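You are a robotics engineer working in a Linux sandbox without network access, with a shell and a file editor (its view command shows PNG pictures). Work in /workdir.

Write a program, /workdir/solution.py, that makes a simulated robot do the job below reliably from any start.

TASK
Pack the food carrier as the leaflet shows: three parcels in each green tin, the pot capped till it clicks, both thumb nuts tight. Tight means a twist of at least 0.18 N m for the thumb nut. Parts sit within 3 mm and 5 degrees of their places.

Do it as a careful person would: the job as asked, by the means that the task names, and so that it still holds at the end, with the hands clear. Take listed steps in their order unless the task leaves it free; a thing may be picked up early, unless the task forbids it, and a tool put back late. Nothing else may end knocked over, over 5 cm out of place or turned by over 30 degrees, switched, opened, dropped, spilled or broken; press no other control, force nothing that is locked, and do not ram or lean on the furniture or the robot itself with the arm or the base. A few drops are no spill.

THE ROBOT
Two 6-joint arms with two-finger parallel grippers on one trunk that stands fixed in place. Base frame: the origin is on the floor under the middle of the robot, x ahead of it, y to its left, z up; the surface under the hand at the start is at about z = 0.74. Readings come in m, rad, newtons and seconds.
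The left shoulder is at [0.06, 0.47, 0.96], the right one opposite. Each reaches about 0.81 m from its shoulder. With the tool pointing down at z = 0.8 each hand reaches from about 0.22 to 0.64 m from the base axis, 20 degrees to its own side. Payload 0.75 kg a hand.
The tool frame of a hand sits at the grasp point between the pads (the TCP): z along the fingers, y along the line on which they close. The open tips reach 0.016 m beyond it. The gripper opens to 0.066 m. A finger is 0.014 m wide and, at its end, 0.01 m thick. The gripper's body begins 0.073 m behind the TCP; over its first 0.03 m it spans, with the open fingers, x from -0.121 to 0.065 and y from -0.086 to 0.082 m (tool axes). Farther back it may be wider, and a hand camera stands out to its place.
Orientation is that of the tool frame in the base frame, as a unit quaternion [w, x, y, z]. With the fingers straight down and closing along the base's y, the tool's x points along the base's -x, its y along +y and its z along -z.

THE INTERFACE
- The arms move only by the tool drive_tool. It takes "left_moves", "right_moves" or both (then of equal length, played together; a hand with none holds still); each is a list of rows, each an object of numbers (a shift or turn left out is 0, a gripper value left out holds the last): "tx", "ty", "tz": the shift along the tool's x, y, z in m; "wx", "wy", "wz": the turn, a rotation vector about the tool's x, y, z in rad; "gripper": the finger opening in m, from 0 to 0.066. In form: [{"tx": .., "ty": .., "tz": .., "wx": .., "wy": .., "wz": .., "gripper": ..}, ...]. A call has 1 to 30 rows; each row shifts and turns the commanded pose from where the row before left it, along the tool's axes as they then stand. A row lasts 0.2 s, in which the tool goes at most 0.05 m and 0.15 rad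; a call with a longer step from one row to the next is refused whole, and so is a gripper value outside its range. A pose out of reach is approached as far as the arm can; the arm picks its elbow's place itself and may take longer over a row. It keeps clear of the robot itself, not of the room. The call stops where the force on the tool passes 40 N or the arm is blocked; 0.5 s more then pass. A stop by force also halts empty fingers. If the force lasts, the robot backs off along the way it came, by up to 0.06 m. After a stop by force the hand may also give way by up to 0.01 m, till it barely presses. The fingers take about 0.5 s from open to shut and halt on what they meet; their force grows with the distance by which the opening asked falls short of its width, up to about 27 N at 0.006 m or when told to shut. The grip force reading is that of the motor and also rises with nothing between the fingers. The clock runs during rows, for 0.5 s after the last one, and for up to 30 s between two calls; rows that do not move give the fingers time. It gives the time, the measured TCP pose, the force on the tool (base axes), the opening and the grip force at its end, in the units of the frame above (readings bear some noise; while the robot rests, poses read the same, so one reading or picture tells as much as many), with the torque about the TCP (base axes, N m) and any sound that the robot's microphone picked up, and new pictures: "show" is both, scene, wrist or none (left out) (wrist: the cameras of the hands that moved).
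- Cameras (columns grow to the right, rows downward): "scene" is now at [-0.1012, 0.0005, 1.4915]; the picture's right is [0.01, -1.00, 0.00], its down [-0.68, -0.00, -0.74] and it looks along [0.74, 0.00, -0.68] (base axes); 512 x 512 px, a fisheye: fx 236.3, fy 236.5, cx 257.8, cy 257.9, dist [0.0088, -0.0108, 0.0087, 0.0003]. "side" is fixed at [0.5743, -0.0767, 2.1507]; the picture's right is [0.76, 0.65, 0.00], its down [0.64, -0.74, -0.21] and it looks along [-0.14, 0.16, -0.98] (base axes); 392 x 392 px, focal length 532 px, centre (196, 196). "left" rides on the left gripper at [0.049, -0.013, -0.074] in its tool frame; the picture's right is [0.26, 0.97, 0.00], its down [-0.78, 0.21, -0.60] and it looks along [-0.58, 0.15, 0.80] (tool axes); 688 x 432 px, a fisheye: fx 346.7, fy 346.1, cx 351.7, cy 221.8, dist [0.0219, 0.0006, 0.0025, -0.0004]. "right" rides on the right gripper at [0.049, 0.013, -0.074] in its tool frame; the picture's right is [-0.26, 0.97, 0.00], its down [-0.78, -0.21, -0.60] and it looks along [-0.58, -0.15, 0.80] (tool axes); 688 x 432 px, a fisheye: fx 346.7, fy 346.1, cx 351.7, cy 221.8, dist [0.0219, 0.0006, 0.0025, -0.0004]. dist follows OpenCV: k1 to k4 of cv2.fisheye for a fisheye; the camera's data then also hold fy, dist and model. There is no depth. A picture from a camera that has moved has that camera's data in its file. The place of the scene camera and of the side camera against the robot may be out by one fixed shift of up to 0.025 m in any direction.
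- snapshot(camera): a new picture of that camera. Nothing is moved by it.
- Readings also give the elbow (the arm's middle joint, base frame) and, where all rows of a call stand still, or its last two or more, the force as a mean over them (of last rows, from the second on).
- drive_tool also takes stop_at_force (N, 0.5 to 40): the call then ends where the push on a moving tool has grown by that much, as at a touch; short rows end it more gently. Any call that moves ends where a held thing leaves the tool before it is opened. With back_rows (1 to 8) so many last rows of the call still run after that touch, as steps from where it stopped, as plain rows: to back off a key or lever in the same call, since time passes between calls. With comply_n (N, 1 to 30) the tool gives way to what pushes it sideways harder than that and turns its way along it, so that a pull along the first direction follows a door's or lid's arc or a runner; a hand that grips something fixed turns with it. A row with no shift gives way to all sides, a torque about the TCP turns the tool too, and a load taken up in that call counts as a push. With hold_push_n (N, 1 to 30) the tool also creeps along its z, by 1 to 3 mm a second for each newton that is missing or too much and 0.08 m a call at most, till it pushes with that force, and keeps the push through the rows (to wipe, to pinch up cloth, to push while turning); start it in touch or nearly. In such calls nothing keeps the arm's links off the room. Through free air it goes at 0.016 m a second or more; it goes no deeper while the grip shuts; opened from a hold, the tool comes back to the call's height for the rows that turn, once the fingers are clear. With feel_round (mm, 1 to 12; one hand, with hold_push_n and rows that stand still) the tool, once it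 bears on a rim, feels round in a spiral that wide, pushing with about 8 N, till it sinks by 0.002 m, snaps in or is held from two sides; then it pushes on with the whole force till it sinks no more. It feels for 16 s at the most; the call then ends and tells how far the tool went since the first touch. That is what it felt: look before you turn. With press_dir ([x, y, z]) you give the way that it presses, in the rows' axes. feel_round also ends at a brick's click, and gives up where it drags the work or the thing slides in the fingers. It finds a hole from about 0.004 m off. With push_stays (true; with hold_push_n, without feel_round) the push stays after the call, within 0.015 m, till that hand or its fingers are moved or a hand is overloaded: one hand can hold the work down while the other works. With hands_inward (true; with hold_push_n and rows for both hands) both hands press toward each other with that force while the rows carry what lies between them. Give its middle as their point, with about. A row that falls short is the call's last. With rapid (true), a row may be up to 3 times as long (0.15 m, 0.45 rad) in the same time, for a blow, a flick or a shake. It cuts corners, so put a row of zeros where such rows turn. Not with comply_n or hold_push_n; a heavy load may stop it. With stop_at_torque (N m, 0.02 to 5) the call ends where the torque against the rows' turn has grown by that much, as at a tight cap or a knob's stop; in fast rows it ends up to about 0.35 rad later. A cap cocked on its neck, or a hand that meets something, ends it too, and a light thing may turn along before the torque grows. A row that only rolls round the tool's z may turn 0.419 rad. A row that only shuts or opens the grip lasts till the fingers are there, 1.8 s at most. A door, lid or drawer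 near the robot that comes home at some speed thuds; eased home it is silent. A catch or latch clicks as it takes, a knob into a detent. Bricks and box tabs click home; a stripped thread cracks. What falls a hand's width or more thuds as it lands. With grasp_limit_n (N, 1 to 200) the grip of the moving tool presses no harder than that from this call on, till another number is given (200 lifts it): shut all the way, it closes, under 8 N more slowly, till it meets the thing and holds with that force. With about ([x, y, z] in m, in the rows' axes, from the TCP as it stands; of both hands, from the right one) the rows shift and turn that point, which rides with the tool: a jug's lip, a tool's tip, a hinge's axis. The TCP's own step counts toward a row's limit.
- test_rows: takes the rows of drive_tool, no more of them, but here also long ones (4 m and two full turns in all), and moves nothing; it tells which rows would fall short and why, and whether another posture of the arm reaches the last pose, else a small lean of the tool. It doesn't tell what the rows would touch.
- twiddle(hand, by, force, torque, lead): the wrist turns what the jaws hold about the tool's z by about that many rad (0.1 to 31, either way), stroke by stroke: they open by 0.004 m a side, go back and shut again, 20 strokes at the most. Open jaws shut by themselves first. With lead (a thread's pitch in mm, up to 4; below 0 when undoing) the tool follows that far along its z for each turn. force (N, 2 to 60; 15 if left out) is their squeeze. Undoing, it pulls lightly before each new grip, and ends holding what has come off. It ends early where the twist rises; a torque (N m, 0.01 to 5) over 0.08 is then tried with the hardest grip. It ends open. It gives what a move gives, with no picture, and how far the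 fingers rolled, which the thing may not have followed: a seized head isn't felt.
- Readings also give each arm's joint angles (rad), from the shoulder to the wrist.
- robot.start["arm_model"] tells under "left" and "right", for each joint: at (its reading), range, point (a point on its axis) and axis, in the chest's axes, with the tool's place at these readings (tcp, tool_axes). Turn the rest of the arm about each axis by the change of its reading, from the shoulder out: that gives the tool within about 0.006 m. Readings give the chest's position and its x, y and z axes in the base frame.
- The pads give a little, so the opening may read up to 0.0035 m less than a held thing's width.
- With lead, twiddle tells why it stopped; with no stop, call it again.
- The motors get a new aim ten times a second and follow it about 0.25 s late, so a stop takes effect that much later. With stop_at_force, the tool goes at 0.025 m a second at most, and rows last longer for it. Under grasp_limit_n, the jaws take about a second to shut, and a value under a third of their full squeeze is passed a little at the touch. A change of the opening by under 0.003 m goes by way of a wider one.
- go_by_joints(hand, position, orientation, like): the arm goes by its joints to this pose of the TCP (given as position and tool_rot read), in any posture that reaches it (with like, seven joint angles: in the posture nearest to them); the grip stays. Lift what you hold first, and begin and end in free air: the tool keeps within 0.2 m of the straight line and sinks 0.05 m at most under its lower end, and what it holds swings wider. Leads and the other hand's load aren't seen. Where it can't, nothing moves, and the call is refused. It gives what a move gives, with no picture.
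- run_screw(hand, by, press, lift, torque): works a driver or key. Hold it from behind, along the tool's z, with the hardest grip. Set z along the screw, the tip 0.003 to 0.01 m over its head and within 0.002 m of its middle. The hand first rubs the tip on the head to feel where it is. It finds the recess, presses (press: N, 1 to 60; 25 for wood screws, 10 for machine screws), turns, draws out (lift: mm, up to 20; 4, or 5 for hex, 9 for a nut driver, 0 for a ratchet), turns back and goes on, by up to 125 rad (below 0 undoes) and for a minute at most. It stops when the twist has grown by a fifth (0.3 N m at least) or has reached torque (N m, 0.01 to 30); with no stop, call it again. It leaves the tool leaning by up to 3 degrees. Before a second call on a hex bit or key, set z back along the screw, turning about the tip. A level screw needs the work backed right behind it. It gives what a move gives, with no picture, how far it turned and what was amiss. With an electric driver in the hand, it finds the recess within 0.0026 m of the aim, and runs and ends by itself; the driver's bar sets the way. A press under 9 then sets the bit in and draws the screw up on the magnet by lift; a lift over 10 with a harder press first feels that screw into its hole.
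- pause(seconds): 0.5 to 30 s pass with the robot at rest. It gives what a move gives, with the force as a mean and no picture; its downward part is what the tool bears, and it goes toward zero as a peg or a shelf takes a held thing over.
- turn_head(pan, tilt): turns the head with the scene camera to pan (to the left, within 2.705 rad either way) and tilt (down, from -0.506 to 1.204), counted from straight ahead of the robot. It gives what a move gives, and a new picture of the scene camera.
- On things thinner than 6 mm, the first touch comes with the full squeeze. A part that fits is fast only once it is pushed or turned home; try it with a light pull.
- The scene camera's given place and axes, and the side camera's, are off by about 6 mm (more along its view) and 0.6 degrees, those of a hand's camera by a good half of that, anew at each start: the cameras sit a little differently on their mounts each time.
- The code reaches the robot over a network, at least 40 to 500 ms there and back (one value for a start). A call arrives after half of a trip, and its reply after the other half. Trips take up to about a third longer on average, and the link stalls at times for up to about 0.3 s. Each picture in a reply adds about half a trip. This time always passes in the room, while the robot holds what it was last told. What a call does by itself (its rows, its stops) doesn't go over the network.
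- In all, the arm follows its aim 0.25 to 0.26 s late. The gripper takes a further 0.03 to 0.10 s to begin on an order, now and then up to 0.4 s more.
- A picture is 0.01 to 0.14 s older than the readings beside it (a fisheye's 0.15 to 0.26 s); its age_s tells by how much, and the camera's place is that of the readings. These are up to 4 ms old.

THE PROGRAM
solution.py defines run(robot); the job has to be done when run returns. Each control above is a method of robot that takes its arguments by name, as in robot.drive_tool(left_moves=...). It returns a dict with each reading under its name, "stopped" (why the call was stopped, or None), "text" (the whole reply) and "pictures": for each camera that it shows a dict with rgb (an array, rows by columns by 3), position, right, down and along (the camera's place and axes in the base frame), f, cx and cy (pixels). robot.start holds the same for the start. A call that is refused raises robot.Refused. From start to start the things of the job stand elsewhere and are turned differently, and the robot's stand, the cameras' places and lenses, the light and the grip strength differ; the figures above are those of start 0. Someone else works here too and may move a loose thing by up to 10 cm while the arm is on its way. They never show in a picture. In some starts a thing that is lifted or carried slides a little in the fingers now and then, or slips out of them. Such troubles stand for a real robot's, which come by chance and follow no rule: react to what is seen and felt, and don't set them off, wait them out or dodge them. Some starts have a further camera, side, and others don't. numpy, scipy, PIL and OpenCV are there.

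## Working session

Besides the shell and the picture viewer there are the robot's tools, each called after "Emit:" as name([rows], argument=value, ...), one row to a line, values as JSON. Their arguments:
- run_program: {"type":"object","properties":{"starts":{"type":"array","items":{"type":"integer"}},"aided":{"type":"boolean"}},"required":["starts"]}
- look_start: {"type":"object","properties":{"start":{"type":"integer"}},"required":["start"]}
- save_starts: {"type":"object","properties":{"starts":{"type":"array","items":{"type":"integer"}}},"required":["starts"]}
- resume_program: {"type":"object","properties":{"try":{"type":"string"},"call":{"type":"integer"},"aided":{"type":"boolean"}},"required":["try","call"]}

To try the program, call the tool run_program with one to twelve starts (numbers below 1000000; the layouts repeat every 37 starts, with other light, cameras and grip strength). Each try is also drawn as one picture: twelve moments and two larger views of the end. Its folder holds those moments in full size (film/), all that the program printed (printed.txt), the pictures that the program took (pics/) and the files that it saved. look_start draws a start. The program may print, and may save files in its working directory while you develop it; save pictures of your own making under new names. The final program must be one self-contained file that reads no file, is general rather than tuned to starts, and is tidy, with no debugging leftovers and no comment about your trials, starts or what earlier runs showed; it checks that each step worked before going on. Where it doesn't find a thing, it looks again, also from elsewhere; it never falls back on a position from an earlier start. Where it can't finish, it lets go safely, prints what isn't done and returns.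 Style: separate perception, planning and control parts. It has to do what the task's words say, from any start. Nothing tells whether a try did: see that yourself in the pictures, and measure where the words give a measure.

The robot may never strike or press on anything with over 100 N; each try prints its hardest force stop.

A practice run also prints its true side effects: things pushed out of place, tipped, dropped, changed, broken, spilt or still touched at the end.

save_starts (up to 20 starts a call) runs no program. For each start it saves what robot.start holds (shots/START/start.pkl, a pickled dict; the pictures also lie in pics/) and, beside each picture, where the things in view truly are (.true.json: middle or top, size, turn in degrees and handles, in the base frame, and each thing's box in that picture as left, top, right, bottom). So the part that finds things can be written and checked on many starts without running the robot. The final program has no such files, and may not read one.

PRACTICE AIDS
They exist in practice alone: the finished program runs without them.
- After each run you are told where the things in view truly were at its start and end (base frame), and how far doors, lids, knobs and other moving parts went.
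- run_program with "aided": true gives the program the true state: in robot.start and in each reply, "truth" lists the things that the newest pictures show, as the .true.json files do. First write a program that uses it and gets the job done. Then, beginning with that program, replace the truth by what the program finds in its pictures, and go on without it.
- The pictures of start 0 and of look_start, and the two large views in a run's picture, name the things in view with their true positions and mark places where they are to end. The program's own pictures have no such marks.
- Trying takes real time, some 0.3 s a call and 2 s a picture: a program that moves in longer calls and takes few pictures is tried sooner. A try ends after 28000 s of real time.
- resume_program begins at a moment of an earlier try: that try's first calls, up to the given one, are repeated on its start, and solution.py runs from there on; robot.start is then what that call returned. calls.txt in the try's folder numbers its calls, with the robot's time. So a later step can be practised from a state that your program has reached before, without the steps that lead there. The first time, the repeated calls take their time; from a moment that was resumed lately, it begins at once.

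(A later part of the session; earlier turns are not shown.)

Emit:
run_program(starts=[1008,1009,1010,1011,1012,1013,1014,1015], aided=false)

```text
start 1008: the program ran to its end; ended at 2292 s after 1026 calls; force stops 0; side effects: none; picture: runs/041_start1008/film.png
truly, at the start (base frame, m): carrier frame middle [0.325, 0.107, 0.809], turned -85.0 degrees; ribbed tin middle [0.321, 0.347, 0.759], turned -84.0 degrees; steamed leaf parcel middle [0.289, -0.107, 0.753], turned -86.0 degrees; steamed leaf parcel middle [0.349, -0.106, 0.753], turned -93.0 degrees; steamed leaf parcel middle [0.409, -0.105, 0.753], turned -87.0 degrees; ribbed tin middle [0.59, 0.413, 0.759], turned -139.0 degrees; steamed leaf parcel middle [0.452, -0.322, 0.749], turned 90.0 degrees; steamed leaf parcel middle [0.322, -0.216, 0.753], turned -28.0 degrees; steamed leaf parcel middle [0.41, -0.199, 0.753], turned -91.0 degrees; sauce tin middle [0.494, 0.197, 0.759], turned -90.0 degrees; chilli paste pot middle [0.285, -0.317, 0.753], turned 48.0 degrees; carrier lid middle [0.536, -0.075, 0.762], turned -90.0 degrees; pot cap middle [0.67, -0.258, 0.745], turned 84.0 degrees; thumb nut middle [0.529, -0.196, 0.748], turned 63.0 degrees; thumb nut middle [0.384, -0.39, 0.748], turned 157.0 degrees; parcel tray middle [0.349, -0.153, 0.745], turned -89.0 degrees
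truly, at the end (base frame, m): carrier frame middle [0.323, 0.111, 0.809], turned -83.0 degrees; ribbed tin middle [0.324, 0.111, 0.766], turned 97.0 degrees; steamed leaf parcel middle [0.29, 0.106, 0.76], turned -83.0 degrees; steamed leaf parcel middle [0.324, 0.112, 0.76], turned 97.0 degrees; steamed leaf parcel middle [0.357, 0.115, 0.76], turned 97.0 degrees; ribbed tin middle [0.322, 0.111, 0.804], turned -83.0 degrees; steamed leaf parcel middle [0.289, 0.108, 0.798], turned -83.0 degrees; steamed leaf parcel middle [0.356, 0.116, 0.798], turned -83.0 degrees; steamed leaf parcel middle [0.322, 0.113, 0.798], turned -82.0 degrees; sauce tin middle [0.323, 0.112, 0.842], turned 97.0 degrees; chilli paste pot middle [0.324, 0.112, 0.84], turned -95.0 degrees; carrier lid middle [0.323, 0.112, 0.883], turned -83.0 degrees; pot cap middle [0.324, 0.112, 0.851], turned 89.0 degrees; thumb nut middle [0.333, 0.033, 0.874], turned -104.0 degrees; thumb nut middle [0.313, 0.189, 0.874], turned -19.0 degrees; flower stamp middle [0.294, 0.645, 0.748], turned -90.0 degrees
The carrier is packed: the cap has clicked and both thumb nuts are tight.

start 1009: the program ran to its end; ended at 1667 s after 920 calls; force stops 0; side effects: none; picture: runs/041_start1009/film.png
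truly, at the start (base frame, m): carrier frame middle [0.375, 0.319, 0.809], turned -88.0 degrees; ribbed tin middle [0.409, 0.57, 0.759], turned -90.0 degrees; steamed leaf parcel middle [0.334, 0.113, 0.753], turned -94.0 degrees; steamed leaf parcel middle [0.393, 0.106, 0.753], turned -101.0 degrees; steamed leaf parcel middle [0.453, 0.099, 0.753], turned -95.0 degrees; ribbed tin middle [0.615, 0.61, 0.759], turned -112.0 degrees; steamed leaf parcel middle [0.356, 0.02, 0.753], turned 43.0 degrees; steamed leaf parcel middle [0.542, -0.031, 0.749], turned -12.0 degrees; steamed leaf parcel middle [0.641, -0.037, 0.749], turned -85.0 degrees; sauce tin middle [0.565, 0.352, 0.759], turned -88.0 degrees; chilli paste pot middle [0.342, -0.109, 0.753], turned 10.0 degrees; carrier lid middle [0.586, 0.125, 0.762], turned -90.0 degrees; pot cap middle [0.503, -0.148, 0.745], turned 22.0 degrees; thumb nut middle [0.657, -0.163, 0.748], turned -70.0 degrees; thumb nut middle [0.469, -0.217, 0.748], turned 156.0 degrees; parcel tray middle [0.388, 0.059, 0.745], turned -97.0 degrees
truly, at the end (base frame, m): carrier frame middle [0.37, 0.322, 0.809], turned -91.0 degrees; ribbed tin middle [0.37, 0.322, 0.766], turned -91.0 degrees; steamed leaf parcel middle [0.369, 0.322, 0.76], turned -91.0 degrees; steamed leaf parcel middle [0.404, 0.321, 0.76], turned -91.0 degrees; steamed leaf parcel middle [0.335, 0.324, 0.76], turned -91.0 degrees; ribbed tin middle [0.37, 0.322, 0.804], turned -91.0 degrees; steamed leaf parcel middle [0.369, 0.319, 0.798], turned -91.0 degrees; steamed leaf parcel middle [0.404, 0.318, 0.798], turned -91.0 degrees; steamed leaf parcel middle [0.335, 0.319, 0.798], turned -90.0 degrees; sauce tin middle [0.37, 0.322, 0.842], turned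 -90.0 degrees; chilli paste pot middle [0.371, 0.322, 0.84], turned -29.0 degrees; carrier lid middle [0.37, 0.321, 0.883], turned 89.0 degrees; pot cap middle [0.371, 0.322, 0.851], turned 16.0 degrees; thumb nut middle [0.371, 0.401, 0.874], turned 86.0 degrees; thumb nut middle [0.37, 0.243, 0.874], turned -15.0 degrees; press cradle middle [0.4, -0.34, 0.748], turned -90.0 degrees
The carrier is packed: the cap has clicked and both thumb nuts are tight.

start 1010: the program ran to its end; ended at 1940 s after 992 calls; force stops 0; side effects: none; picture: runs/041_start1010/film.png
truly, at the start (base frame, m): carrier frame middle [0.374, 0.159, 0.809], turned -105.0 degrees; ribbed tin middle [0.376, 0.423, 0.759], turned -72.0 degrees; steamed leaf parcel middle [0.376, -0.028, 0.753], turned 158.0 degrees; steamed leaf parcel middle [0.601, -0.232, 0.749], turned -12.0 degrees; steamed leaf parcel middle [0.462, -0.036, 0.753], turned -85.0 degrees; ribbed tin middle [0.672, 0.448, 0.759], turned 19.0 degrees; steamed leaf parcel middle [0.348, -0.137, 0.753], turned -90.0 degrees; steamed leaf parcel middle [0.408, -0.117, 0.753], turned 98.0 degrees; steamed leaf parcel middle [0.468, -0.13, 0.753], turned -89.0 degrees; sauce tin middle [0.567, 0.196, 0.759], turned -93.0 degrees; chilli paste pot middle [0.353, -0.237, 0.753], turned 5.0 degrees; carrier lid middle [0.586, -0.025, 0.762], turned -90.0 degrees; pot cap middle [0.466, -0.266, 0.745], turned 130.0 degrees; thumb nut middle [0.548, -0.181, 0.748], turned 178.0 degrees; thumb nut middle [0.349, -0.296, 0.748], turned 141.0 degrees; parcel tray middle [0.405, -0.087, 0.745], turned -87.0 degrees
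truly, at the end (base frame, m): carrier frame middle [0.361, 0.159, 0.809], turned -111.0 degrees; ribbed tin middle [0.362, 0.159, 0.766], turned 69.0 degrees; steamed leaf parcel middle [0.361, 0.16, 0.76], turned 69.0 degrees; steamed leaf parcel middle [0.329, 0.173, 0.798], turned 70.0 degrees; steamed leaf parcel middle [0.331, 0.172, 0.76], turned -111.0 degrees; ribbed tin middle [0.36, 0.16, 0.804], turned 69.0 degrees; steamed leaf parcel middle [0.36, 0.161, 0.798], turned -111.0 degrees; steamed leaf parcel middle [0.394, 0.148, 0.76], turned -109.0 degrees; steamed leaf parcel middle [0.392, 0.149, 0.798], turned -111.0 degrees; sauce tin middle [0.361, 0.159, 0.842], turned -111.0 degrees; chilli paste pot middle [0.361, 0.158, 0.84], turned 77.0 degrees; carrier lid middle [0.361, 0.159, 0.883], turned -111.0 degrees; pot cap middle [0.361, 0.158, 0.851], turned 23.0 degrees; thumb nut middle [0.333, 0.086, 0.874], turned -113.0 degrees; thumb nut middle [0.389, 0.233, 0.874], turned 79.0 degrees; press cradle middle [0.4, -0.49, 0.748], turned -90.0 degrees
The carrier is packed: the cap has clicked and both thumb nuts are tight.

start 1011: the program ran to its end; ended at 1635 s after 964 calls; force stops 0; side effects: none; picture: runs/041_start1011/film.png
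truly, at the start (base frame, m): carrier frame middle [0.364, 0.193, 0.809], turned 94.0 degrees; ribbed tin middle [0.387, 0.412, 0.759], turned -90.0 degrees; steamed leaf parcel middle [0.339, 0.027, 0.753], turned -87.0 degrees; steamed leaf parcel middle [0.403, 0.015, 0.753], turned -103.0 degrees; steamed leaf parcel middle [0.459, 0.027, 0.753], turned -88.0 degrees; ribbed tin middle [0.636, 0.541, 0.759], turned 37.0 degrees; steamed leaf parcel middle [0.322, -0.169, 0.749], turned -152.0 degrees; steamed leaf parcel middle [0.327, -0.252, 0.749], turned -121.0 degrees; steamed leaf parcel middle [0.459, -0.067, 0.753], turned -92.0 degrees; sauce tin middle [0.564, 0.253, 0.759], turned -94.0 degrees; chilli paste pot middle [0.429, -0.262, 0.753], turned -84.0 degrees; carrier lid middle [0.583, 0.042, 0.762], turned -90.0 degrees; pot cap middle [0.45, -0.177, 0.745], turned 144.0 degrees; thumb nut middle [0.534, -0.118, 0.748], turned -52.0 degrees; thumb nut middle [0.542, -0.188, 0.748], turned 111.0 degrees; parcel tray middle [0.399, -0.02, 0.745], turned -90.0 degrees
truly, at the end (base frame, m): carrier frame middle [0.363, 0.197, 0.809], turned 92.0 degrees; ribbed tin middle [0.364, 0.196, 0.766], turned 92.0 degrees; steamed leaf parcel middle [0.363, 0.197, 0.76], turned -88.0 degrees; steamed leaf parcel middle [0.33, 0.196, 0.76], turned -88.0 degrees; steamed leaf parcel middle [0.397, 0.198, 0.76], turned -88.0 degrees; ribbed tin middle [0.362, 0.197, 0.804], turned 92.0 degrees; steamed leaf parcel middle [0.396, 0.196, 0.798], turned 92.0 degrees; steamed leaf parcel middle [0.327, 0.193, 0.798], turned 91.0 degrees; steamed leaf parcel middle [0.362, 0.195, 0.798], turned -89.0 degrees; sauce tin middle [0.364, 0.197, 0.842], turned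 -88.0 degrees; chilli paste pot middle [0.365, 0.197, 0.84], turned -127.0 degrees; carrier lid middle [0.363, 0.197, 0.883], turned -88.0 degrees; pot cap middle [0.365, 0.197, 0.851], turned 70.0 degrees; thumb nut middle [0.365, 0.118, 0.874], turned -158.0 degrees; thumb nut middle [0.36, 0.276, 0.874], turned -38.0 degrees; press cradle middle [0.4, -0.44, 0.748], turned -90.0 degrees
The carrier is packed: the cap has clicked and both thumb nuts are tight.

start 1012: the program ran to its end; ended at 1899 s after 920 calls; force stops 0; side effects: none; picture: runs/041_start1012/film.png
truly, at the start (base frame, m): carrier frame middle [0.323, 0.262, 0.809], turned -83.0 degrees; ribbed tin middle [0.327, 0.547, 0.759], turned -93.0 degrees; steamed leaf parcel middle [0.349, 0.08, 0.753], turned 46.0 degrees; steamed leaf parcel middle [0.331, -0.153, 0.749], turned -110.0 degrees; steamed leaf parcel middle [0.641, -0.19, 0.749], turned -62.0 degrees; ribbed tin middle [0.562, 0.557, 0.759], turned 164.0 degrees; steamed leaf parcel middle [0.285, -0.012, 0.753], turned -94.0 degrees; steamed leaf parcel middle [0.345, -0.013, 0.753], turned -87.0 degrees; steamed leaf parcel middle [0.404, -0.015, 0.753], turned -93.0 degrees; sauce tin middle [0.504, 0.303, 0.759], turned -93.0 degrees; chilli paste pot middle [0.31, -0.257, 0.753], turned 36.0 degrees; carrier lid middle [0.536, 0.075, 0.762], turned -90.0 degrees; pot cap middle [0.505, -0.165, 0.745], turned -9.0 degrees; thumb nut middle [0.535, -0.063, 0.748], turned 129.0 degrees; thumb nut middle [0.436, -0.105, 0.748], turned -70.0 degrees; parcel tray middle [0.346, 0.034, 0.745], turned -91.0 degrees
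truly, at the end (base frame, m): carrier frame middle [0.318, 0.262, 0.809], turned -85.0 degrees; ribbed tin middle [0.318, 0.262, 0.766], turned -85.0 degrees; steamed leaf parcel middle [0.318, 0.262, 0.76], turned 95.0 degrees; steamed leaf parcel middle [0.353, 0.264, 0.798], turned 94.0 degrees; steamed leaf parcel middle [0.284, 0.26, 0.798], turned -85.0 degrees; ribbed tin middle [0.318, 0.262, 0.804], turned 95.0 degrees; steamed leaf parcel middle [0.284, 0.259, 0.76], turned 95.0 degrees; steamed leaf parcel middle [0.352, 0.266, 0.76], turned -85.0 degrees; steamed leaf parcel middle [0.318, 0.262, 0.798], turned -85.0 degrees; sauce tin middle [0.319, 0.262, 0.842], turned 95.0 degrees; chilli paste pot middle [0.32, 0.263, 0.84], turned 76.0 degrees; carrier lid middle [0.319, 0.262, 0.883], turned 95.0 degrees; pot cap middle [0.32, 0.263, 0.851], turned -80.0 degrees; thumb nut middle [0.311, 0.341, 0.874], turned 129.0 degrees; thumb nut middle [0.325, 0.183, 0.874], turned 27.0 degrees; press cradle middle [0.35, -0.39, 0.748], turned -90.0 degrees
The carrier is packed: the cap has clicked and both thumb nuts are tight.

start 1013: the program ran to its end; ended at 1687 s after 943 calls; force stops 0; side effects: none; picture: runs/041_start1013/film.png
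truly, at the start (base frame, m): carrier frame middle [0.298, 0.308, 0.809], turned -83.0 degrees; ribbed tin middle [0.282, 0.559, 0.759], turned -97.0 degrees; steamed leaf parcel middle [0.248, 0.081, 0.753], turned -88.0 degrees; steamed leaf parcel middle [0.36, -0.018, 0.753], turned 162.0 degrees; steamed leaf parcel middle [0.368, 0.08, 0.753], turned -89.0 degrees; ribbed tin middle [0.459, 0.551, 0.759], turned -102.0 degrees; steamed leaf parcel middle [0.276, -0.023, 0.753], turned 136.0 degrees; steamed leaf parcel middle [0.512, -0.073, 0.749], turned -150.0 degrees; steamed leaf parcel middle [0.527, -0.188, 0.749], turned -165.0 degrees; sauce tin middle [0.464, 0.295, 0.759], turned -90.0 degrees; chilli paste pot middle [0.256, -0.266, 0.753], turned -75.0 degrees; carrier lid middle [0.486, 0.075, 0.762], turned -90.0 degrees; pot cap middle [0.422, -0.178, 0.745], turned -119.0 degrees; thumb nut middle [0.317, -0.107, 0.748], turned 129.0 degrees; thumb nut middle [0.421, -0.097, 0.748], turned 10.0 degrees; press spindle middle [0.454, -0.525, 0.773], turned -90.0 degrees
truly, at the end (base frame, m): carrier frame middle [0.292, 0.311, 0.809], turned -82.0 degrees; ribbed tin middle [0.292, 0.311, 0.766], turned -82.0 degrees; steamed leaf parcel middle [0.325, 0.315, 0.798], turned -82.0 degrees; steamed leaf parcel middle [0.258, 0.306, 0.76], turned -82.0 degrees; steamed leaf parcel middle [0.291, 0.31, 0.76], turned -83.0 degrees; ribbed tin middle [0.292, 0.311, 0.804], turned -82.0 degrees; steamed leaf parcel middle [0.327, 0.315, 0.76], turned 97.0 degrees; steamed leaf parcel middle [0.292, 0.311, 0.798], turned -81.0 degrees; steamed leaf parcel middle [0.257, 0.307, 0.798], turned 97.0 degrees; sauce tin middle [0.293, 0.311, 0.842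], turned -82.0 degrees; chilli paste pot middle [0.294, 0.31, 0.84], turned -164.0 degrees; carrier lid middle [0.293, 0.311, 0.883], turned 98.0 degrees; pot cap middle [0.294, 0.31, 0.851], turned 57.0 degrees; thumb nut middle [0.303, 0.232, 0.874], turned -173.0 degrees; thumb nut middle [0.282, 0.389, 0.874], turned 104.0 degrees; press cradle middle [0.3, -0.39, 0.748], turned -90.0 degrees
The carrier is packed: the cap has clicked and both thumb nuts are tight.

start 1014: the program ran to its end; ended at 2247 s after 1043 calls; force stops 0; side effects: none; picture: runs/041_start1014/film.png
truly, at the start (base frame, m): carrier frame middle [0.369, 0.269, 0.809], turned -78.0 degrees; ribbed tin middle [0.385, 0.488, 0.759], turned -96.0 degrees; steamed leaf parcel middle [0.659, -0.075, 0.749], turned -77.0 degrees; steamed leaf parcel middle [0.376, 0.068, 0.753], turned -90.0 degrees; steamed leaf parcel middle [0.436, 0.072, 0.753], turned -84.0 degrees; ribbed tin middle [0.605, 0.559, 0.759], turned -164.0 degrees; steamed leaf parcel middle [0.405, -0.035, 0.753], turned -115.0 degrees; steamed leaf parcel middle [0.698, -0.173, 0.749], turned -47.0 degrees; steamed leaf parcel middle [0.528, -0.205, 0.749], turned -132.0 degrees; sauce tin middle [0.554, 0.345, 0.759], turned -93.0 degrees; chilli paste pot middle [0.338, -0.144, 0.753], turned -113.0 degrees; carrier lid middle [0.571, 0.124, 0.762], turned -89.0 degrees; pot cap middle [0.446, -0.179, 0.745], turned -95.0 degrees; thumb nut middle [0.577, -0.025, 0.748], turned 114.0 degrees; thumb nut middle [0.404, -0.237, 0.748], turned 177.0 degrees; parcel tray middle [0.379, 0.021, 0.745], turned -86.0 degrees
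truly, at the end (base frame, m): carrier frame middle [0.364, 0.273, 0.809], turned -78.0 degrees; ribbed tin middle [0.364, 0.274, 0.766], turned 102.0 degrees; steamed leaf parcel middle [0.365, 0.272, 0.798], turned 102.0 degrees; steamed leaf parcel middle [0.364, 0.275, 0.76], turned -77.0 degrees; steamed leaf parcel middle [0.33, 0.266, 0.76], turned -78.0 degrees; ribbed tin middle [0.365, 0.272, 0.804], turned 102.0 degrees; steamed leaf parcel middle [0.398, 0.281, 0.76], turned -78.0 degrees; steamed leaf parcel middle [0.397, 0.28, 0.798], turned 102.0 degrees; steamed leaf parcel middle [0.331, 0.265, 0.798], turned -78.0 degrees; sauce tin middle [0.365, 0.273, 0.842], turned 102.0 degrees; carrier lid middle [0.365, 0.273, 0.883], turned 102.0 degrees; pot cap middle [0.365, 0.273, 0.851], turned 89.0 degrees; thumb nut middle [0.38, 0.195, 0.874], turned 109.0 degrees; thumb nut middle [0.348, 0.35, 0.874], turned -5.0 degrees; press cradle middle [0.4, -0.39, 0.748], turned -90.0 degrees; noodle dish middle [0.364, -0.54, 0.754], turned -90.0 degrees
The carrier is packed: the cap has clicked and both thumb nuts are tight.

start 1015: the program ran to its end; ended at 1911 s after 906 calls; force stops 0; side effects: none; picture: runs/041_start1015/film.png
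truly, at the start (base frame, m): carrier frame middle [0.29, 0.214, 0.809], turned -98.0 degrees; ribbed tin middle [0.276, 0.422, 0.759], turned -91.0 degrees; steamed leaf parcel middle [0.246, -0.005, 0.753], turned -93.0 degrees; steamed leaf parcel middle [0.306, -0.011, 0.753], turned -100.0 degrees; steamed leaf parcel middle [0.45, -0.261, 0.749], turned -92.0 degrees; ribbed tin middle [0.52, 0.459, 0.759], turned -41.0 degrees; steamed leaf parcel middle [0.265, -0.092, 0.753], turned 144.0 degrees; steamed leaf parcel middle [0.593, -0.263, 0.749], turned 4.0 degrees; steamed leaf parcel middle [0.356, -0.111, 0.753], turned -98.0 degrees; sauce tin middle [0.47, 0.196, 0.759], turned -88.0 degrees; chilli paste pot middle [0.287, -0.216, 0.753], turned -174.0 degrees; carrier lid middle [0.486, -0.025, 0.762], turned -90.0 degrees; pot cap middle [0.369, -0.239, 0.745], turned -94.0 degrees; thumb nut middle [0.51, -0.204, 0.748], turned -14.0 degrees; thumb nut middle [0.298, -0.335, 0.748], turned -145.0 degrees; parcel tray middle [0.301, -0.058, 0.745], turned -96.0 degrees
truly, at the end (base frame, m): carrier frame middle [0.287, 0.212, 0.809], turned -101.0 degrees; ribbed tin middle [0.286, 0.212, 0.766], turned -101.0 degrees; steamed leaf parcel middle [0.287, 0.212, 0.798], turned -101.0 degrees; steamed leaf parcel middle [0.286, 0.212, 0.76], turned -100.0 degrees; steamed leaf parcel middle [0.255, 0.219, 0.798], turned -101.0 degrees; ribbed tin middle [0.288, 0.212, 0.804], turned 79.0 degrees; steamed leaf parcel middle [0.32, 0.204, 0.76], turned 79.0 degrees; steamed leaf parcel middle [0.322, 0.204, 0.798], turned 79.0 degrees; steamed leaf parcel middle [0.253, 0.218, 0.76], turned -100.0 degrees; sauce tin middle [0.287, 0.212,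 0.842], turned -100.0 degrees; carrier lid middle [0.287, 0.212, 0.883], turned 80.0 degrees; pot cap middle [0.288, 0.212, 0.851], turned -161.0 degrees; thumb nut middle [0.273, 0.134, 0.874], turned 138.0 degrees; thumb nut middle [0.302, 0.289, 0.874], turned 128.0 degrees; press leg middle [0.454, -0.475, 0.79], turned -90.0 degrees; press cradle middle [0.3, -0.49, 0.748], turned -90.0 degrees
The carrier is packed: the cap has clicked and both thumb nuts are tight.
```

```bash
cd /workdir && ls runs/041_start1010 && cat runs/041_start1010/printed.txt && for k in 1008 1009 1010 1011 1012 1013 1014 1015; do echo == $k; grep -c . runs/041_start$k/calls.txt; grep -i -n "left the tool\|thud\|click\|crack" runs/041_start$k/calls.txt | cut -c1-200 | head -12; done; head -c 1500 runs/041_start1010/calls.txt
```

```text
calls.txt
film
film.png
pics
printed.txt
solution.py
The carrier is packed: the cap has clicked and both thumb nuts are tight.
== 1008
1026
== 1009
920
== 1010
992
== 1011
964
== 1012
920
== 1013
943
== 1014
1043
== 1015
906
1 0.4 s test_rows
2 4.2 s drive_tool
3 4.5 s test_rows
4 7.0 s drive_tool
5 7.3 s snapshot
6 9.1 s test_rows
7 14.4 s drive_tool
8 14.7 s snapshot
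9 16.1 s test_rows
10 20.0 s drive_tool
11 20.2 s snapshot
12 21.5 s test_rows
13 27.2 s drive_tool
14 27.5 s snapshot
15 28.8 s test_rows
16 34.1 s drive_tool
17 34.4 s snapshot
18 35.5 s test_rows
19 40.4 s drive_tool
20 40.7 s snapshot
21 42.3 s test_rows
22 47.2 s drive_tool
23 47.5 s snapshot
24 48.9 s test_rows
25 54.2 s drive_tool
26 54.5 s test_rows
27 56.9 s drive_tool
28 57.2 s snapshot
29 58.5 s test_rows
30 61.7 s drive_tool
31 62.0 s snapshot
32 63.8 s test_rows
33 68.7 s drive_tool
34 68.9 s snapshot
35 71.2 s test_rows
36 74.2 s drive_tool
37 74.5 s snapshot
38 76.7 s test_rows
39 80.0 s drive_tool
40 80.3 s snapshot
41 82.8 s test_rows
42 88.1 s drive_tool
43 88.3 s snapshot
44 91.6 s test_rows
45 96.4 s drive_tool
46 96.7 s snapshot
47 123.6 s test_rows
48 128.5 s drive_tool
49 129.0 s test_rows
50 133.9 s drive_tool
51 134.1 s snapshot
52 136.4 s drive_tool
53 136.9 s test_rows
54 138.2 s drive_tool
55 138.8 s test_rows
56 140.5 s drive_tool
57 140.9 s test_rows
58 147.5 s drive_tool
59 147.7 s snapshot
60 149.4 s drive_tool
61 149.7 s test_rows
62 153.0 s drive_tool
63 153.2 s snapshot
64 156.0 s drive_tool
65 157.5 s drive_tool
66 159.7 s drive_tool
67 160.0 s snapshot
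68 161.3 s test_rows
69 168.3 s drive_tool
70 172.5 s drive_tool
71 172.7 s snapshot
72 175.4 s drive_tool
73 175.7 s snapshot
74 177.9 s drive_t
```

View /workdir/runs/041_start1010/film.png

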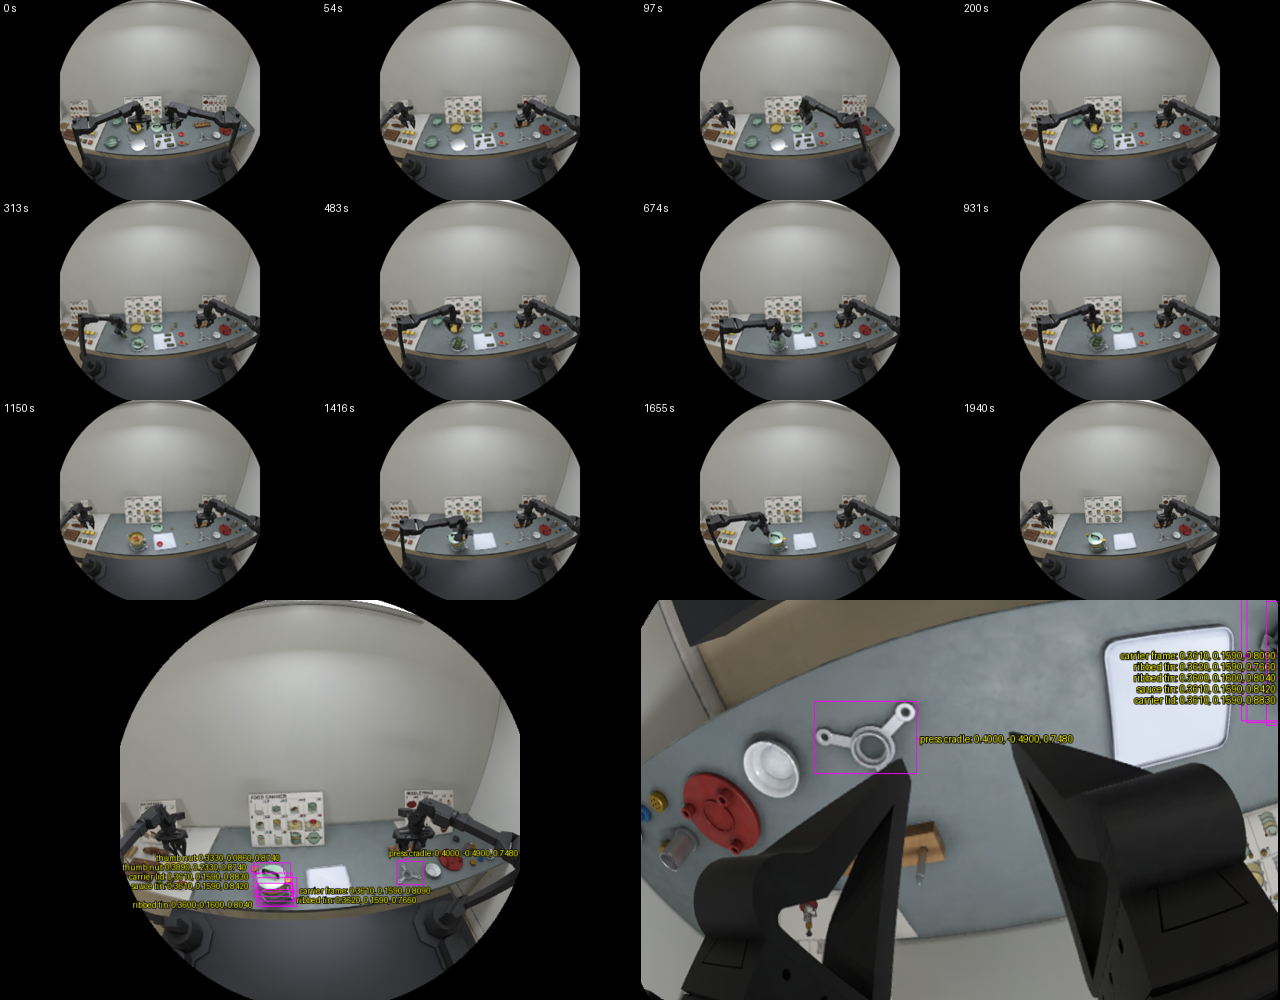

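```bash
cd /workdir && cat > dev/ends.py <<'EOF'
import numpy as np
def check(name, frame, tins, parcels, others):
    fx, fy, fa = frame
    out=[]
    for z,(tx,ty,ta) in tins.items():
        a=np.radians(ta); lane=np.array([-np.sin(a),np.cos(a)]); ax=np.array([np.cos(a),np.sin(a)])
        for (px,py,pa) in parcels[z]:
            d=np.array([px-tx,py-ty])*1000
            l=d@lane; k=round(l/35); 
            out.append(np.hypot(l-35*k,d@ax))
    print(name,'parcels off mm',np.round(out,1),' others',np.round([1000*np.hypot(x-fx,y-fy) for x,y in others],1))
check(1008,(.323,.111,-83),{1:(.324,.111,97),2:(.322,.111,-83)},{1:[(.29,.106,0),(.324,.112,0),(.357,.115,0)],2:[(.289,.108,0),(.356,.116,0),(.322,.113,0)]},[(.323,.112),(.324,.112)])
check(1009,(.37,.322,-91),{1:(.37,.322,-91),2:(.37,.322,-91)},{1:[(.369,.322,0),(.404,.321,0),(.335,.324,0)],2:[(.369,.319,0),(.404,.318,0),(.335,.319,0)]},[(.37,.322),(.371,.322)])
check(1010,(.361,.159,-111),{1:(.362,.159,69),2:(.36,.16,69)},{1:[(.361,.16,0),(.331,.172,0),(.394,.148,0)],2:[(.329,.173,0),(.36,.161,0),(.392,.149,0)]},[(.361,.159),(.361,.158)])
check(1011,(.363,.197,92),{1:(.364,.196,92),2:(.362,.197,92)},{1:[(.363,.197,0),(.33,.196,0),(.397,.198,0)],2:[(.396,.196,0),(.327,.193,0),(.362,.195,0)]},[(.364,.197),(.365,.197)])
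check(1012,(.318,.262,-85),{1:(.318,.262,-85),2:(.318,.262,95)},{1:[(.318,.262,0),(.284,.259,0),(.352,.266,0)],2:[(.353,.264,0),(.284,.26,0),(.318,.262,0)]},[(.319,.262),(.32,.263)])
check(1013,(.292,.311,-82),{1:(.292,.311,-82),2:(.292,.311,-82)},{1:[(.258,.306,0),(.291,.31,0),(.327,.315,0)],2:[(.325,.315,0),(.292,.311,0),(.257,.307,0)]},[(.293,.311),(.294,.31)])
check(1014,(.364,.273,-78),{1:(.364,.274,102),2:(.365,.272,102)},{1:[(.364,.275,0),(.33,.266,0),(.398,.281,0)],2:[(.365,.272,0),(.397,.28,0),(.331,.265,0)]},[(.365,.273)])
check(1015,(.287,.212,-101),{1:(.286,.212,-101),2:(.288,.212,79)},{1:[(.286,.212,0),(.32,.204,0),(.253,.218,0)],2:[(.287,.212,0),(.255,.219,0),(.322,.204,0)]},[(.287,.212),(.288,.212)])
EOF
python3 dev/ends.py; grep -n "LANE_PITCH" solution.py | head -3; ls runs/041_start1009/pics | wc -l; df -h /workdir | tail -1
```

```text
1008 parcels off mm [1.  1.  1.8 2.2 1.  2. ]  others [1.  1.4]
1009 parcels off mm [1.  1.1 1.4 3.2 3.5 3.6]  others [0. 1.]
1010 parcels off mm [1.4 1.7 1.7 1.7 1.  1.7]  others [0. 1.]
1011 parcels off mm [1.4 1.6 2.1 2.4 2.8 2. ]  others [1. 2.]
1012 parcels off mm [0.  0.9 1.3 1.1 1.4 0. ]  others [1.  2.2]
1013 parcels off mm [0.7 1.4 0.9 1.9 0.  0.9]  others [1.  2.2]
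1014 parcels off mm [1.  0.8 0.4 0.  2.3 0.4]  others [1.]
1015 parcels off mm [0.  1.4 1.5 1.  1.4 1.4]  others [0. 1.]
146:FIRST_TIER_Z, TIER_HEIGHT, TIN_FLOOR_Z, LANE_PITCH, CAP_SEAT_Z = 7 * MM, 38 * MM, 4.5 * MM, 35 * MM, 18.5 * MM
2493:        thing, seat = self.next_part(PARCEL), Seat(PARCEL, tin, pose((0, lane * LANE_PITCH, TIN_FLOOR_Z)))
344
/dev/vda        252G   11G   71G  14% /
```

```bash
cd /workdir && cat src/n_job.py
```

```text
# ======================================================================================
# The job
# ======================================================================================

@dataclass
class Seat:
    """The place of a part on another one."""
    kind: Kind
    base: Thing
    place: np.ndarray

    def poses(self, lift=0.0, lean=0.0):
        """The poses of a part in this place, or lifted over it and leaning about its length."""
        held = self.base.pose @ self.place @ pose(UP * lift, turn((lean, 0, 0)))
        return np.array([held @ upright(0, 0, 0, yaw) for yaw in HANDLING[self.kind].turns])

    def nearest(self, thing):
        return min(self.poses(), key=lambda seated: abs(difference(thing.pose, seated)[5]))

    def has(self, thing, shift, lift, angle):
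        """Whether a thing is here, to within so much across, in height and in its turn."""
        step = difference(thing.pose, self.nearest(thing))
        turned = np.linalg.norm(step[3:]) if HANDLING[self.kind].turns == BOTH_WAYS else tilt_of(thing.pose)
        return np.linalg.norm(step[:2]) < shift and abs(step[2]) < lift and turned < angle


class Job:
    """The leaflet's steps. Each one checks its result, and can begin anew from whatever a mishap has left."""

    TRIES = 7

    def __init__(self, robot):
        self.scene = Scene()
        self.hands = Hands(robot, self.scene)
        self.part, self.clicks_before_cap = None, 0
        self.done = 0  #dev

    def next_part(self, kind):
        middle = self.scene.frame.position if self.scene.carrier else np.array([0.35, 0.25, TABLE_Z])
        if not any(thing.kind is kind for thing in self.scene.loose):
            self.scene.loose.append(self.hands.search(kind, middle))
        self.part = min((thing for thing in self.scene.loose if thing.kind is kind),
                        key=lambda thing: flat_distance(thing.position, middle) + cramping(thing.position) * 50 * MM)
        return self.part

    def bring(self, thing, seat, goals, height, opening, steepest=np.pi):
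        """Fetches a part and holds it this high over one of these goals. Returns that goal's place on the seat's base."""
        room = Room(self.scene.ground, self.scene.tiers if thing.kind not in ROUND_PARTS else [self.scene.frame], seat.base.position)
        goal = self.hands.fetch(thing, self.hands.planner.placings(thing.kind, goals, room, opening, steepest))
        self.hands.travel(raised(goal @ self.hands.grip, height))
        return inverse(seat.base.pose) @ goal

    def aim(self, seat, place, height, tolerance):
        """Looks at the held part and at the carrier below it, and lines them up at this height."""
        hands = self.hands
        if self.scene.has_moved(hands.measure_held()):
            raise Trouble('the carrier is not where it was')
        note_thing('base', seat.base)  #dev
        above = raised(seat.base.pose @ place @ hands.grip, height)
        if np.linalg.norm(difference(above, hands.arm.pose)[3:]) > 12 * DEG:
            raise Trouble(f'the {seat.kind.name} has turned in the fingers')
        hands.move(above, pace=0.25)
        hands.settle(above, tolerance)

    def review(self, thing, seat, spread):
        """Looks where a part has ended."""
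        thing.pose = seat.nearest(thing)
        if not refit(self.hands.inspect(), [thing], spread):
            raise Trouble(f'the {thing.kind.name} is not in its place')
        note_thing('packed', thing, md(difference(thing.pose, seat.nearest(thing))))  #dev

    def accept(self, thing, seat, *tolerances):
        if not seat.has(thing, *tolerances):
            raise Trouble(f'the {thing.kind.name} does not sit right')
        self.scene.pack(thing)

    def take_frame(self):
        if not self.scene.carrier:
            self.scene.pack(self.next_part(FRAME))
        self.hands.inspect()

    def thread(self, seat, place, touch):
        """Lowers the held part's ears over the rods' tips, which they meet at this height, circling wider at each try."""
        hands, shares = self.hands, np.linspace(0, 1, 25)[1:]
        for radius in np.arange(4) * MM:
            self.aim(seat, place, touch + 10 * MM, 0.9 * MM)
            seated, grip = seat.base.pose @ place, hands.grip
            hands.move(raised(seated @ grip, touch + 2 * MM), pace=0.2)
            circling = heading(4 * np.pi * shares) * radius * np.minimum(1, 4 * np.minimum(shares, 1 - shares))[:, None]
            sinking = UP * (touch + 2 * MM - 9 * MM * shares)[:, None]
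            hands.arm.follow([shifted(seated @ grip, shift) for shift in circling + sinking], pace=0.05)
            hands.check()
            hands.measure_held()
            sunk = seated[2, 3] + touch - apply(hands.held.pose, RODS)[:, 2]
            note('threaded', radius * 1e3, md(difference(inverse(hands.grip), inverse(grip))), sunk * 1e3)  #dev
            if sunk.min() > 3 * MM and np.linalg.norm(difference(inverse(hands.grip), inverse(grip))[3:5]) < 2 * DEG:
                return
            hands.move(raised(seated @ grip, touch + 14 * MM), pace=0.3)
        raise Trouble(f'the {seat.kind.name} does not go over the rods')

    def stack(self, kind):
        """A tier that has dropped onto the rods stays only if it is level. Lifting it off may shift the frame, so it is set down in between."""
        hands, frame, z = self.hands, self.scene.frame, self.scene.next_tier_height
        thing, seat = self.next_part(kind), Seat(kind, frame, pose(UP * z))
        touch = S.rod_z - z - (0 if kind is LID else S.ear_z - 6 * MM)
        over_rods = touch + (20 if kind is LID else 32) * MM
        if self.scene.is_on_stack(thing.position):
            hands.find_tilt(thing)
            if seat.has(thing, 2.5 * MM, 3 * MM, 3 * DEG):
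                return self.scene.pack(thing)
            self.bring(thing, seat, seat.nearest(thing)[None], over_rods, 20 * MM)
            self.recover()
        place = self.bring(thing, seat, seat.poses(), over_rods, 20 * MM)
        self.aim(seat, place, touch + 12 * MM, 2 * MM)
        self.thread(seat, place, touch)
        hands.move(raised(frame.pose @ place @ hands.grip, 8 * MM), pace=0.5)
        hands.arm.rebase()
        hands.move(raised(frame.pose @ place @ hands.grip, 0.5 * MM), pace=0.2)
        hands.let_go(16 * MM)
        self.review(thing, seat, spread_of(2, 1, 0.5, 2))
        self.accept(thing, seat, 3 * MM, 3 * MM, 4 * DEG)

    def lay_parcel(self, lane):
        """Beside the wall the fingers have no room at the floor, so there the parcel is let go a little higher.

        In a lane that lies close under the robot's platform the hand leans away from that.
        """
        hands, tin = self.hands, self.scene.tiers[-1]
        thing, seat = self.next_part(PARCEL), Seat(PARCEL, tin, pose((0, lane * LANE_PITCH, TIN_FLOOR_Z)))
        if not seat.has(thing, 15 * MM, 10 * MM, 25 * DEG):
            drop = 12.5 * MM if lane else 6 * MM if len(self.scene.tiers) == 2 else 3 * MM
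            x, _, z = seat.poses()[0, :3, 3]
            lean = lane * 15 * DEG if x < PLATFORM_FRONT_X + 60 * MM and z < PLATFORM_TOP_Z - 65 * MM else 0.0
            place = self.bring(thing, seat, seat.poses(drop, lean), 45 * MM - drop, 32 * MM, 11 * DEG)
            self.aim(seat, place, 12 * MM, 2 * MM)
            self.aim(seat, place, 8 * MM, 1 * MM)
            hands.lower(hands.clear_of(tin.pose @ place @ hands.grip, (tin.pose @ place)[2, 3] + HANDLING[PARCEL].tips - 0.5 * MM))
            hands.let_go(4 * MM)
            self.review(thing, seat, spread_of(3, 0.3, 0.3, 4))
        checkpoint('laid', self)  #dev
        for _ in range(4):
            if seat.has(thing, 1.8 * MM, 3 * MM, 3.5 * DEG):
                break
            self.straighten(thing, seat)
        self.accept(thing, seat, 2.7 * MM, 3 * MM, 4.5 * DEG)

    def straighten(self, parcel, seat):
        """Slides a parcel into its place: by its middle, or if it lies askew, by the end that is farther off."""
        seated = seat.nearest(parcel)
        askew = abs(difference(parcel.pose, seated)[5]) > 3 * DEG
        spots = np.array([(x, 0, PARCEL.height) for x in ((-18 * MM, 18 * MM) if askew else (0,))])
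        points, shifts = apply(parcel.pose, spots), (apply(seated, spots) - apply(parcel.pose, spots)) * (1, 1, 0)
        worst = np.linalg.norm(shifts, axis=1).argmax()
        self.hands.use('left')
        self.hands.slide(parcel, points[worst], shifts[worst])
        self.review(parcel, seat, spread_of(3, 0.3, 0.3, 4))

    def seat_pot(self):
        hands, tin = self.hands, self.scene.tiers[-1]
        thing, seat, tolerances = self.next_part(POT), Seat(POT, tin, pose(UP * TIN_FLOOR_Z)), (2.5 * MM, 3.5 * MM, 4 * DEG)
        if not seat.has(thing, *tolerances):
            place = self.bring(thing, seat, seat.poses(0.5 * MM), 45 * MM, 57 * MM, 21 * DEG)
            self.aim(seat, place, 18 * MM, 2 * MM)
            self.aim(seat, place, 14 * MM, 0.9 * MM)
            hands.move(tin.pose @ place @ hands.grip, pace=0.2)
            hands.let_go(10 * MM)
            self.review(thing, seat, spread_of(3, 2, 1, 1))
        self.accept(thing, seat, *tolerances)
        self.clicks_before_cap = hands.arms['left'].clicks

    def cap_pot(self):
        def has_clicked():
            return hands.arms['left'].clicks > self.clicks_before_cap

        hands, pot = self.hands, self.scene.carrier[-1]
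        thing, seat = self.next_part(CAP), Seat(CAP, pot, pose(UP * CAP_SEAT_Z))
        if not seat.has(thing, 3 * MM, 6 * MM, 8 * DEG) and not has_clicked():
            place = self.bring(thing, seat, seat.poses(), 40 * MM, 64 * MM, 21 * DEG)
            self.aim(seat, place, 20 * MM, 2 * MM)
            self.aim(seat, place, 16 * MM, 0.9 * MM)
            hands.move(raised(pot.pose @ place @ hands.grip, 3 * MM), pace=0.15)
            hands.let_go(10 * MM)
            self.review(thing, seat, spread_of(3, 3, 3, 1))
        if not has_clicked():
            if not seat.has(thing, 4 * MM, 8 * MM, 12 * DEG):
                raise Trouble('the cap lies askew on the pot')
            hands.use('left')
            hands.press(thing, apply(thing.pose, UP * CAP.height))
            self.review(thing, seat, spread_of(3, 3, 1, 1))
        if not has_clicked():
            raise Trouble('the cap did not click')
        self.scene.pack(thing)

    def start_nut(self, rod, height):
        """Puts a nut on a rod and turns it down to this height, or to just short of the lid."""
        hands, frame = self.hands, self.scene.frame
        thing, seat = self.next_part(NUT), Seat(NUT, frame, pose(rod + UP * NUT_START_Z))
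        if seat.has(thing, 6 * MM, 9 * MM, 10 * DEG):
            hands.use('left')
            spanner = Spanner(hands, thing)
            spanner.approach()
        else:
            place = self.bring(thing, seat, seat.poses(), 41 * MM, 36 * MM, 1 * DEG)
            self.aim(seat, place, 38 * MM, 2 * MM)
            self.aim(seat, place, 11 * MM, 0.7 * MM)
            hands.move(raised(frame.pose @ place @ hands.grip, -1.5 * MM), pace=0.1)
            hands.measure_held()
            if not seat.has(thing, 2.5 * MM, 2.5 * MM, 6 * DEG):
                raise Trouble('the thumb nut did not go onto its rod')
            spanner, hands.held = Spanner(hands, thing), None
            hands.arm.relax()
            spanner.stroke(np.pi, spanner.LIGHT_GRIP, 0.3, stop_at_torque=spanner.SNUG)
        if spanner.run_down(height):
            spanner.ease_off()
        spanner.leave()
        thing.pose = frame.pose @ pose(rod + UP * spanner.height)
        self.scene.pack(thing)

    def tighten(self, rod):
        self.hands.inspect()
        spanner = Spanner(self.hands, Thing(NUT, self.scene.frame.pose @ pose(rod + UP * (NUT_SEAT_Z + 0.5 * MM))))
        spanner.approach()
        spanner.run_down(ALL_THE_WAY)
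        spanner.tighten()
        if spanner.height > NUT_SEAT_Z + 2.5 * MM:
            raise Trouble('the thumb nut binds above the lid')
        spanner.leave()

    def steps(self):
        """Both nuts are brought close to the lid before either is tightened: held down by one ear only, it would tip."""
        do = functools.partial
        parcels = [(f'a parcel in its {name} lane', do(self.lay_parcel, lane)) for name, lane in (('middle', 0), ('second', -1), ('third', 1))]
        return [('finding the frame', self.take_frame),
                ('the first green tin', do(self.stack, GREEN_TIN)), *parcels,
                ('the second green tin', do(self.stack, GREEN_TIN)), *parcels,
                ('the yellow tin', do(self.stack, SAUCE_TIN)), ('the pot', self.seat_pot), ('the cap', self.cap_pot),
                ('the lid', do(self.stack, LID)),
                ('the first thumb nut', do(self.start_nut, RODS[0], NUT_SEAT_Z + 1.4 * MM)), ('a look at the carrier', self.hands.inspect),
                ('the second thumb nut', do(self.start_nut, RODS[1], ALL_THE_WAY)),
                ('tightening the first nut', do(self.tighten, RODS[0])), ('tightening the second nut', do(self.tighten, RODS[1]))]

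    def recover(self):
        """Frees the hand, and finds the carrier and the part in work anew: the carrier first, unless the part may cover it."""
        at_carrier = self.scene.carrier and flat_distance(self.hands.arm.pose[:3, 3], self.scene.frame.position) < 0.15
        self.hands.come_free()
        if at_carrier and self.part.kind not in ROUND_PARTS:
            self.hands.inspect()
        if self.part in self.scene.loose:
            self.hands.find_again(self.part)
        if at_carrier and self.part.kind in ROUND_PARTS:
            self.hands.inspect()

    def attempt(self, step):
        """Tries a step till it works. Where the same trouble comes again, the next plan shuns the pose that it came in."""
        troubles = []
        for reach in self.hands.planner.reaches.values():
            reach.shunned = []
        while True:
            try:
                if troubles:
                    self.recover()
                return step()
            except Trouble as trouble:
                note('TROUBLE', trouble)  #dev
                if str(trouble) in troubles:
                    self.hands.reach.shunned.append(self.hands.arm.pose)
                troubles.append(str(trouble))
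                if len(troubles) == self.TRIES:
                    raise

    def work(self):
        steps = self.steps()
        del steps[:self.done]  #dev
        try:
            if not self.scene.ground:
                self.attempt(self.hands.survey)
            while steps:
                checkpoint(f'step {self.done}', self)  #dev
                self.attempt(steps[0][1])
                del steps[0]
                self.done += 1  #dev
            print('The carrier is packed: the cap has clicked and both thumb nuts are tight.')
        except (Trouble, Missing) as trouble:
            print(f'Stopped, since {trouble}. Not done: {", ".join(name for name, _ in steps)}.')
            with contextlib.suppress(Trouble):
                self.hands.come_free()
        with contextlib.suppress(Trouble):
            self.hands.park()


def run(robot):
    Job(robot).work()
```

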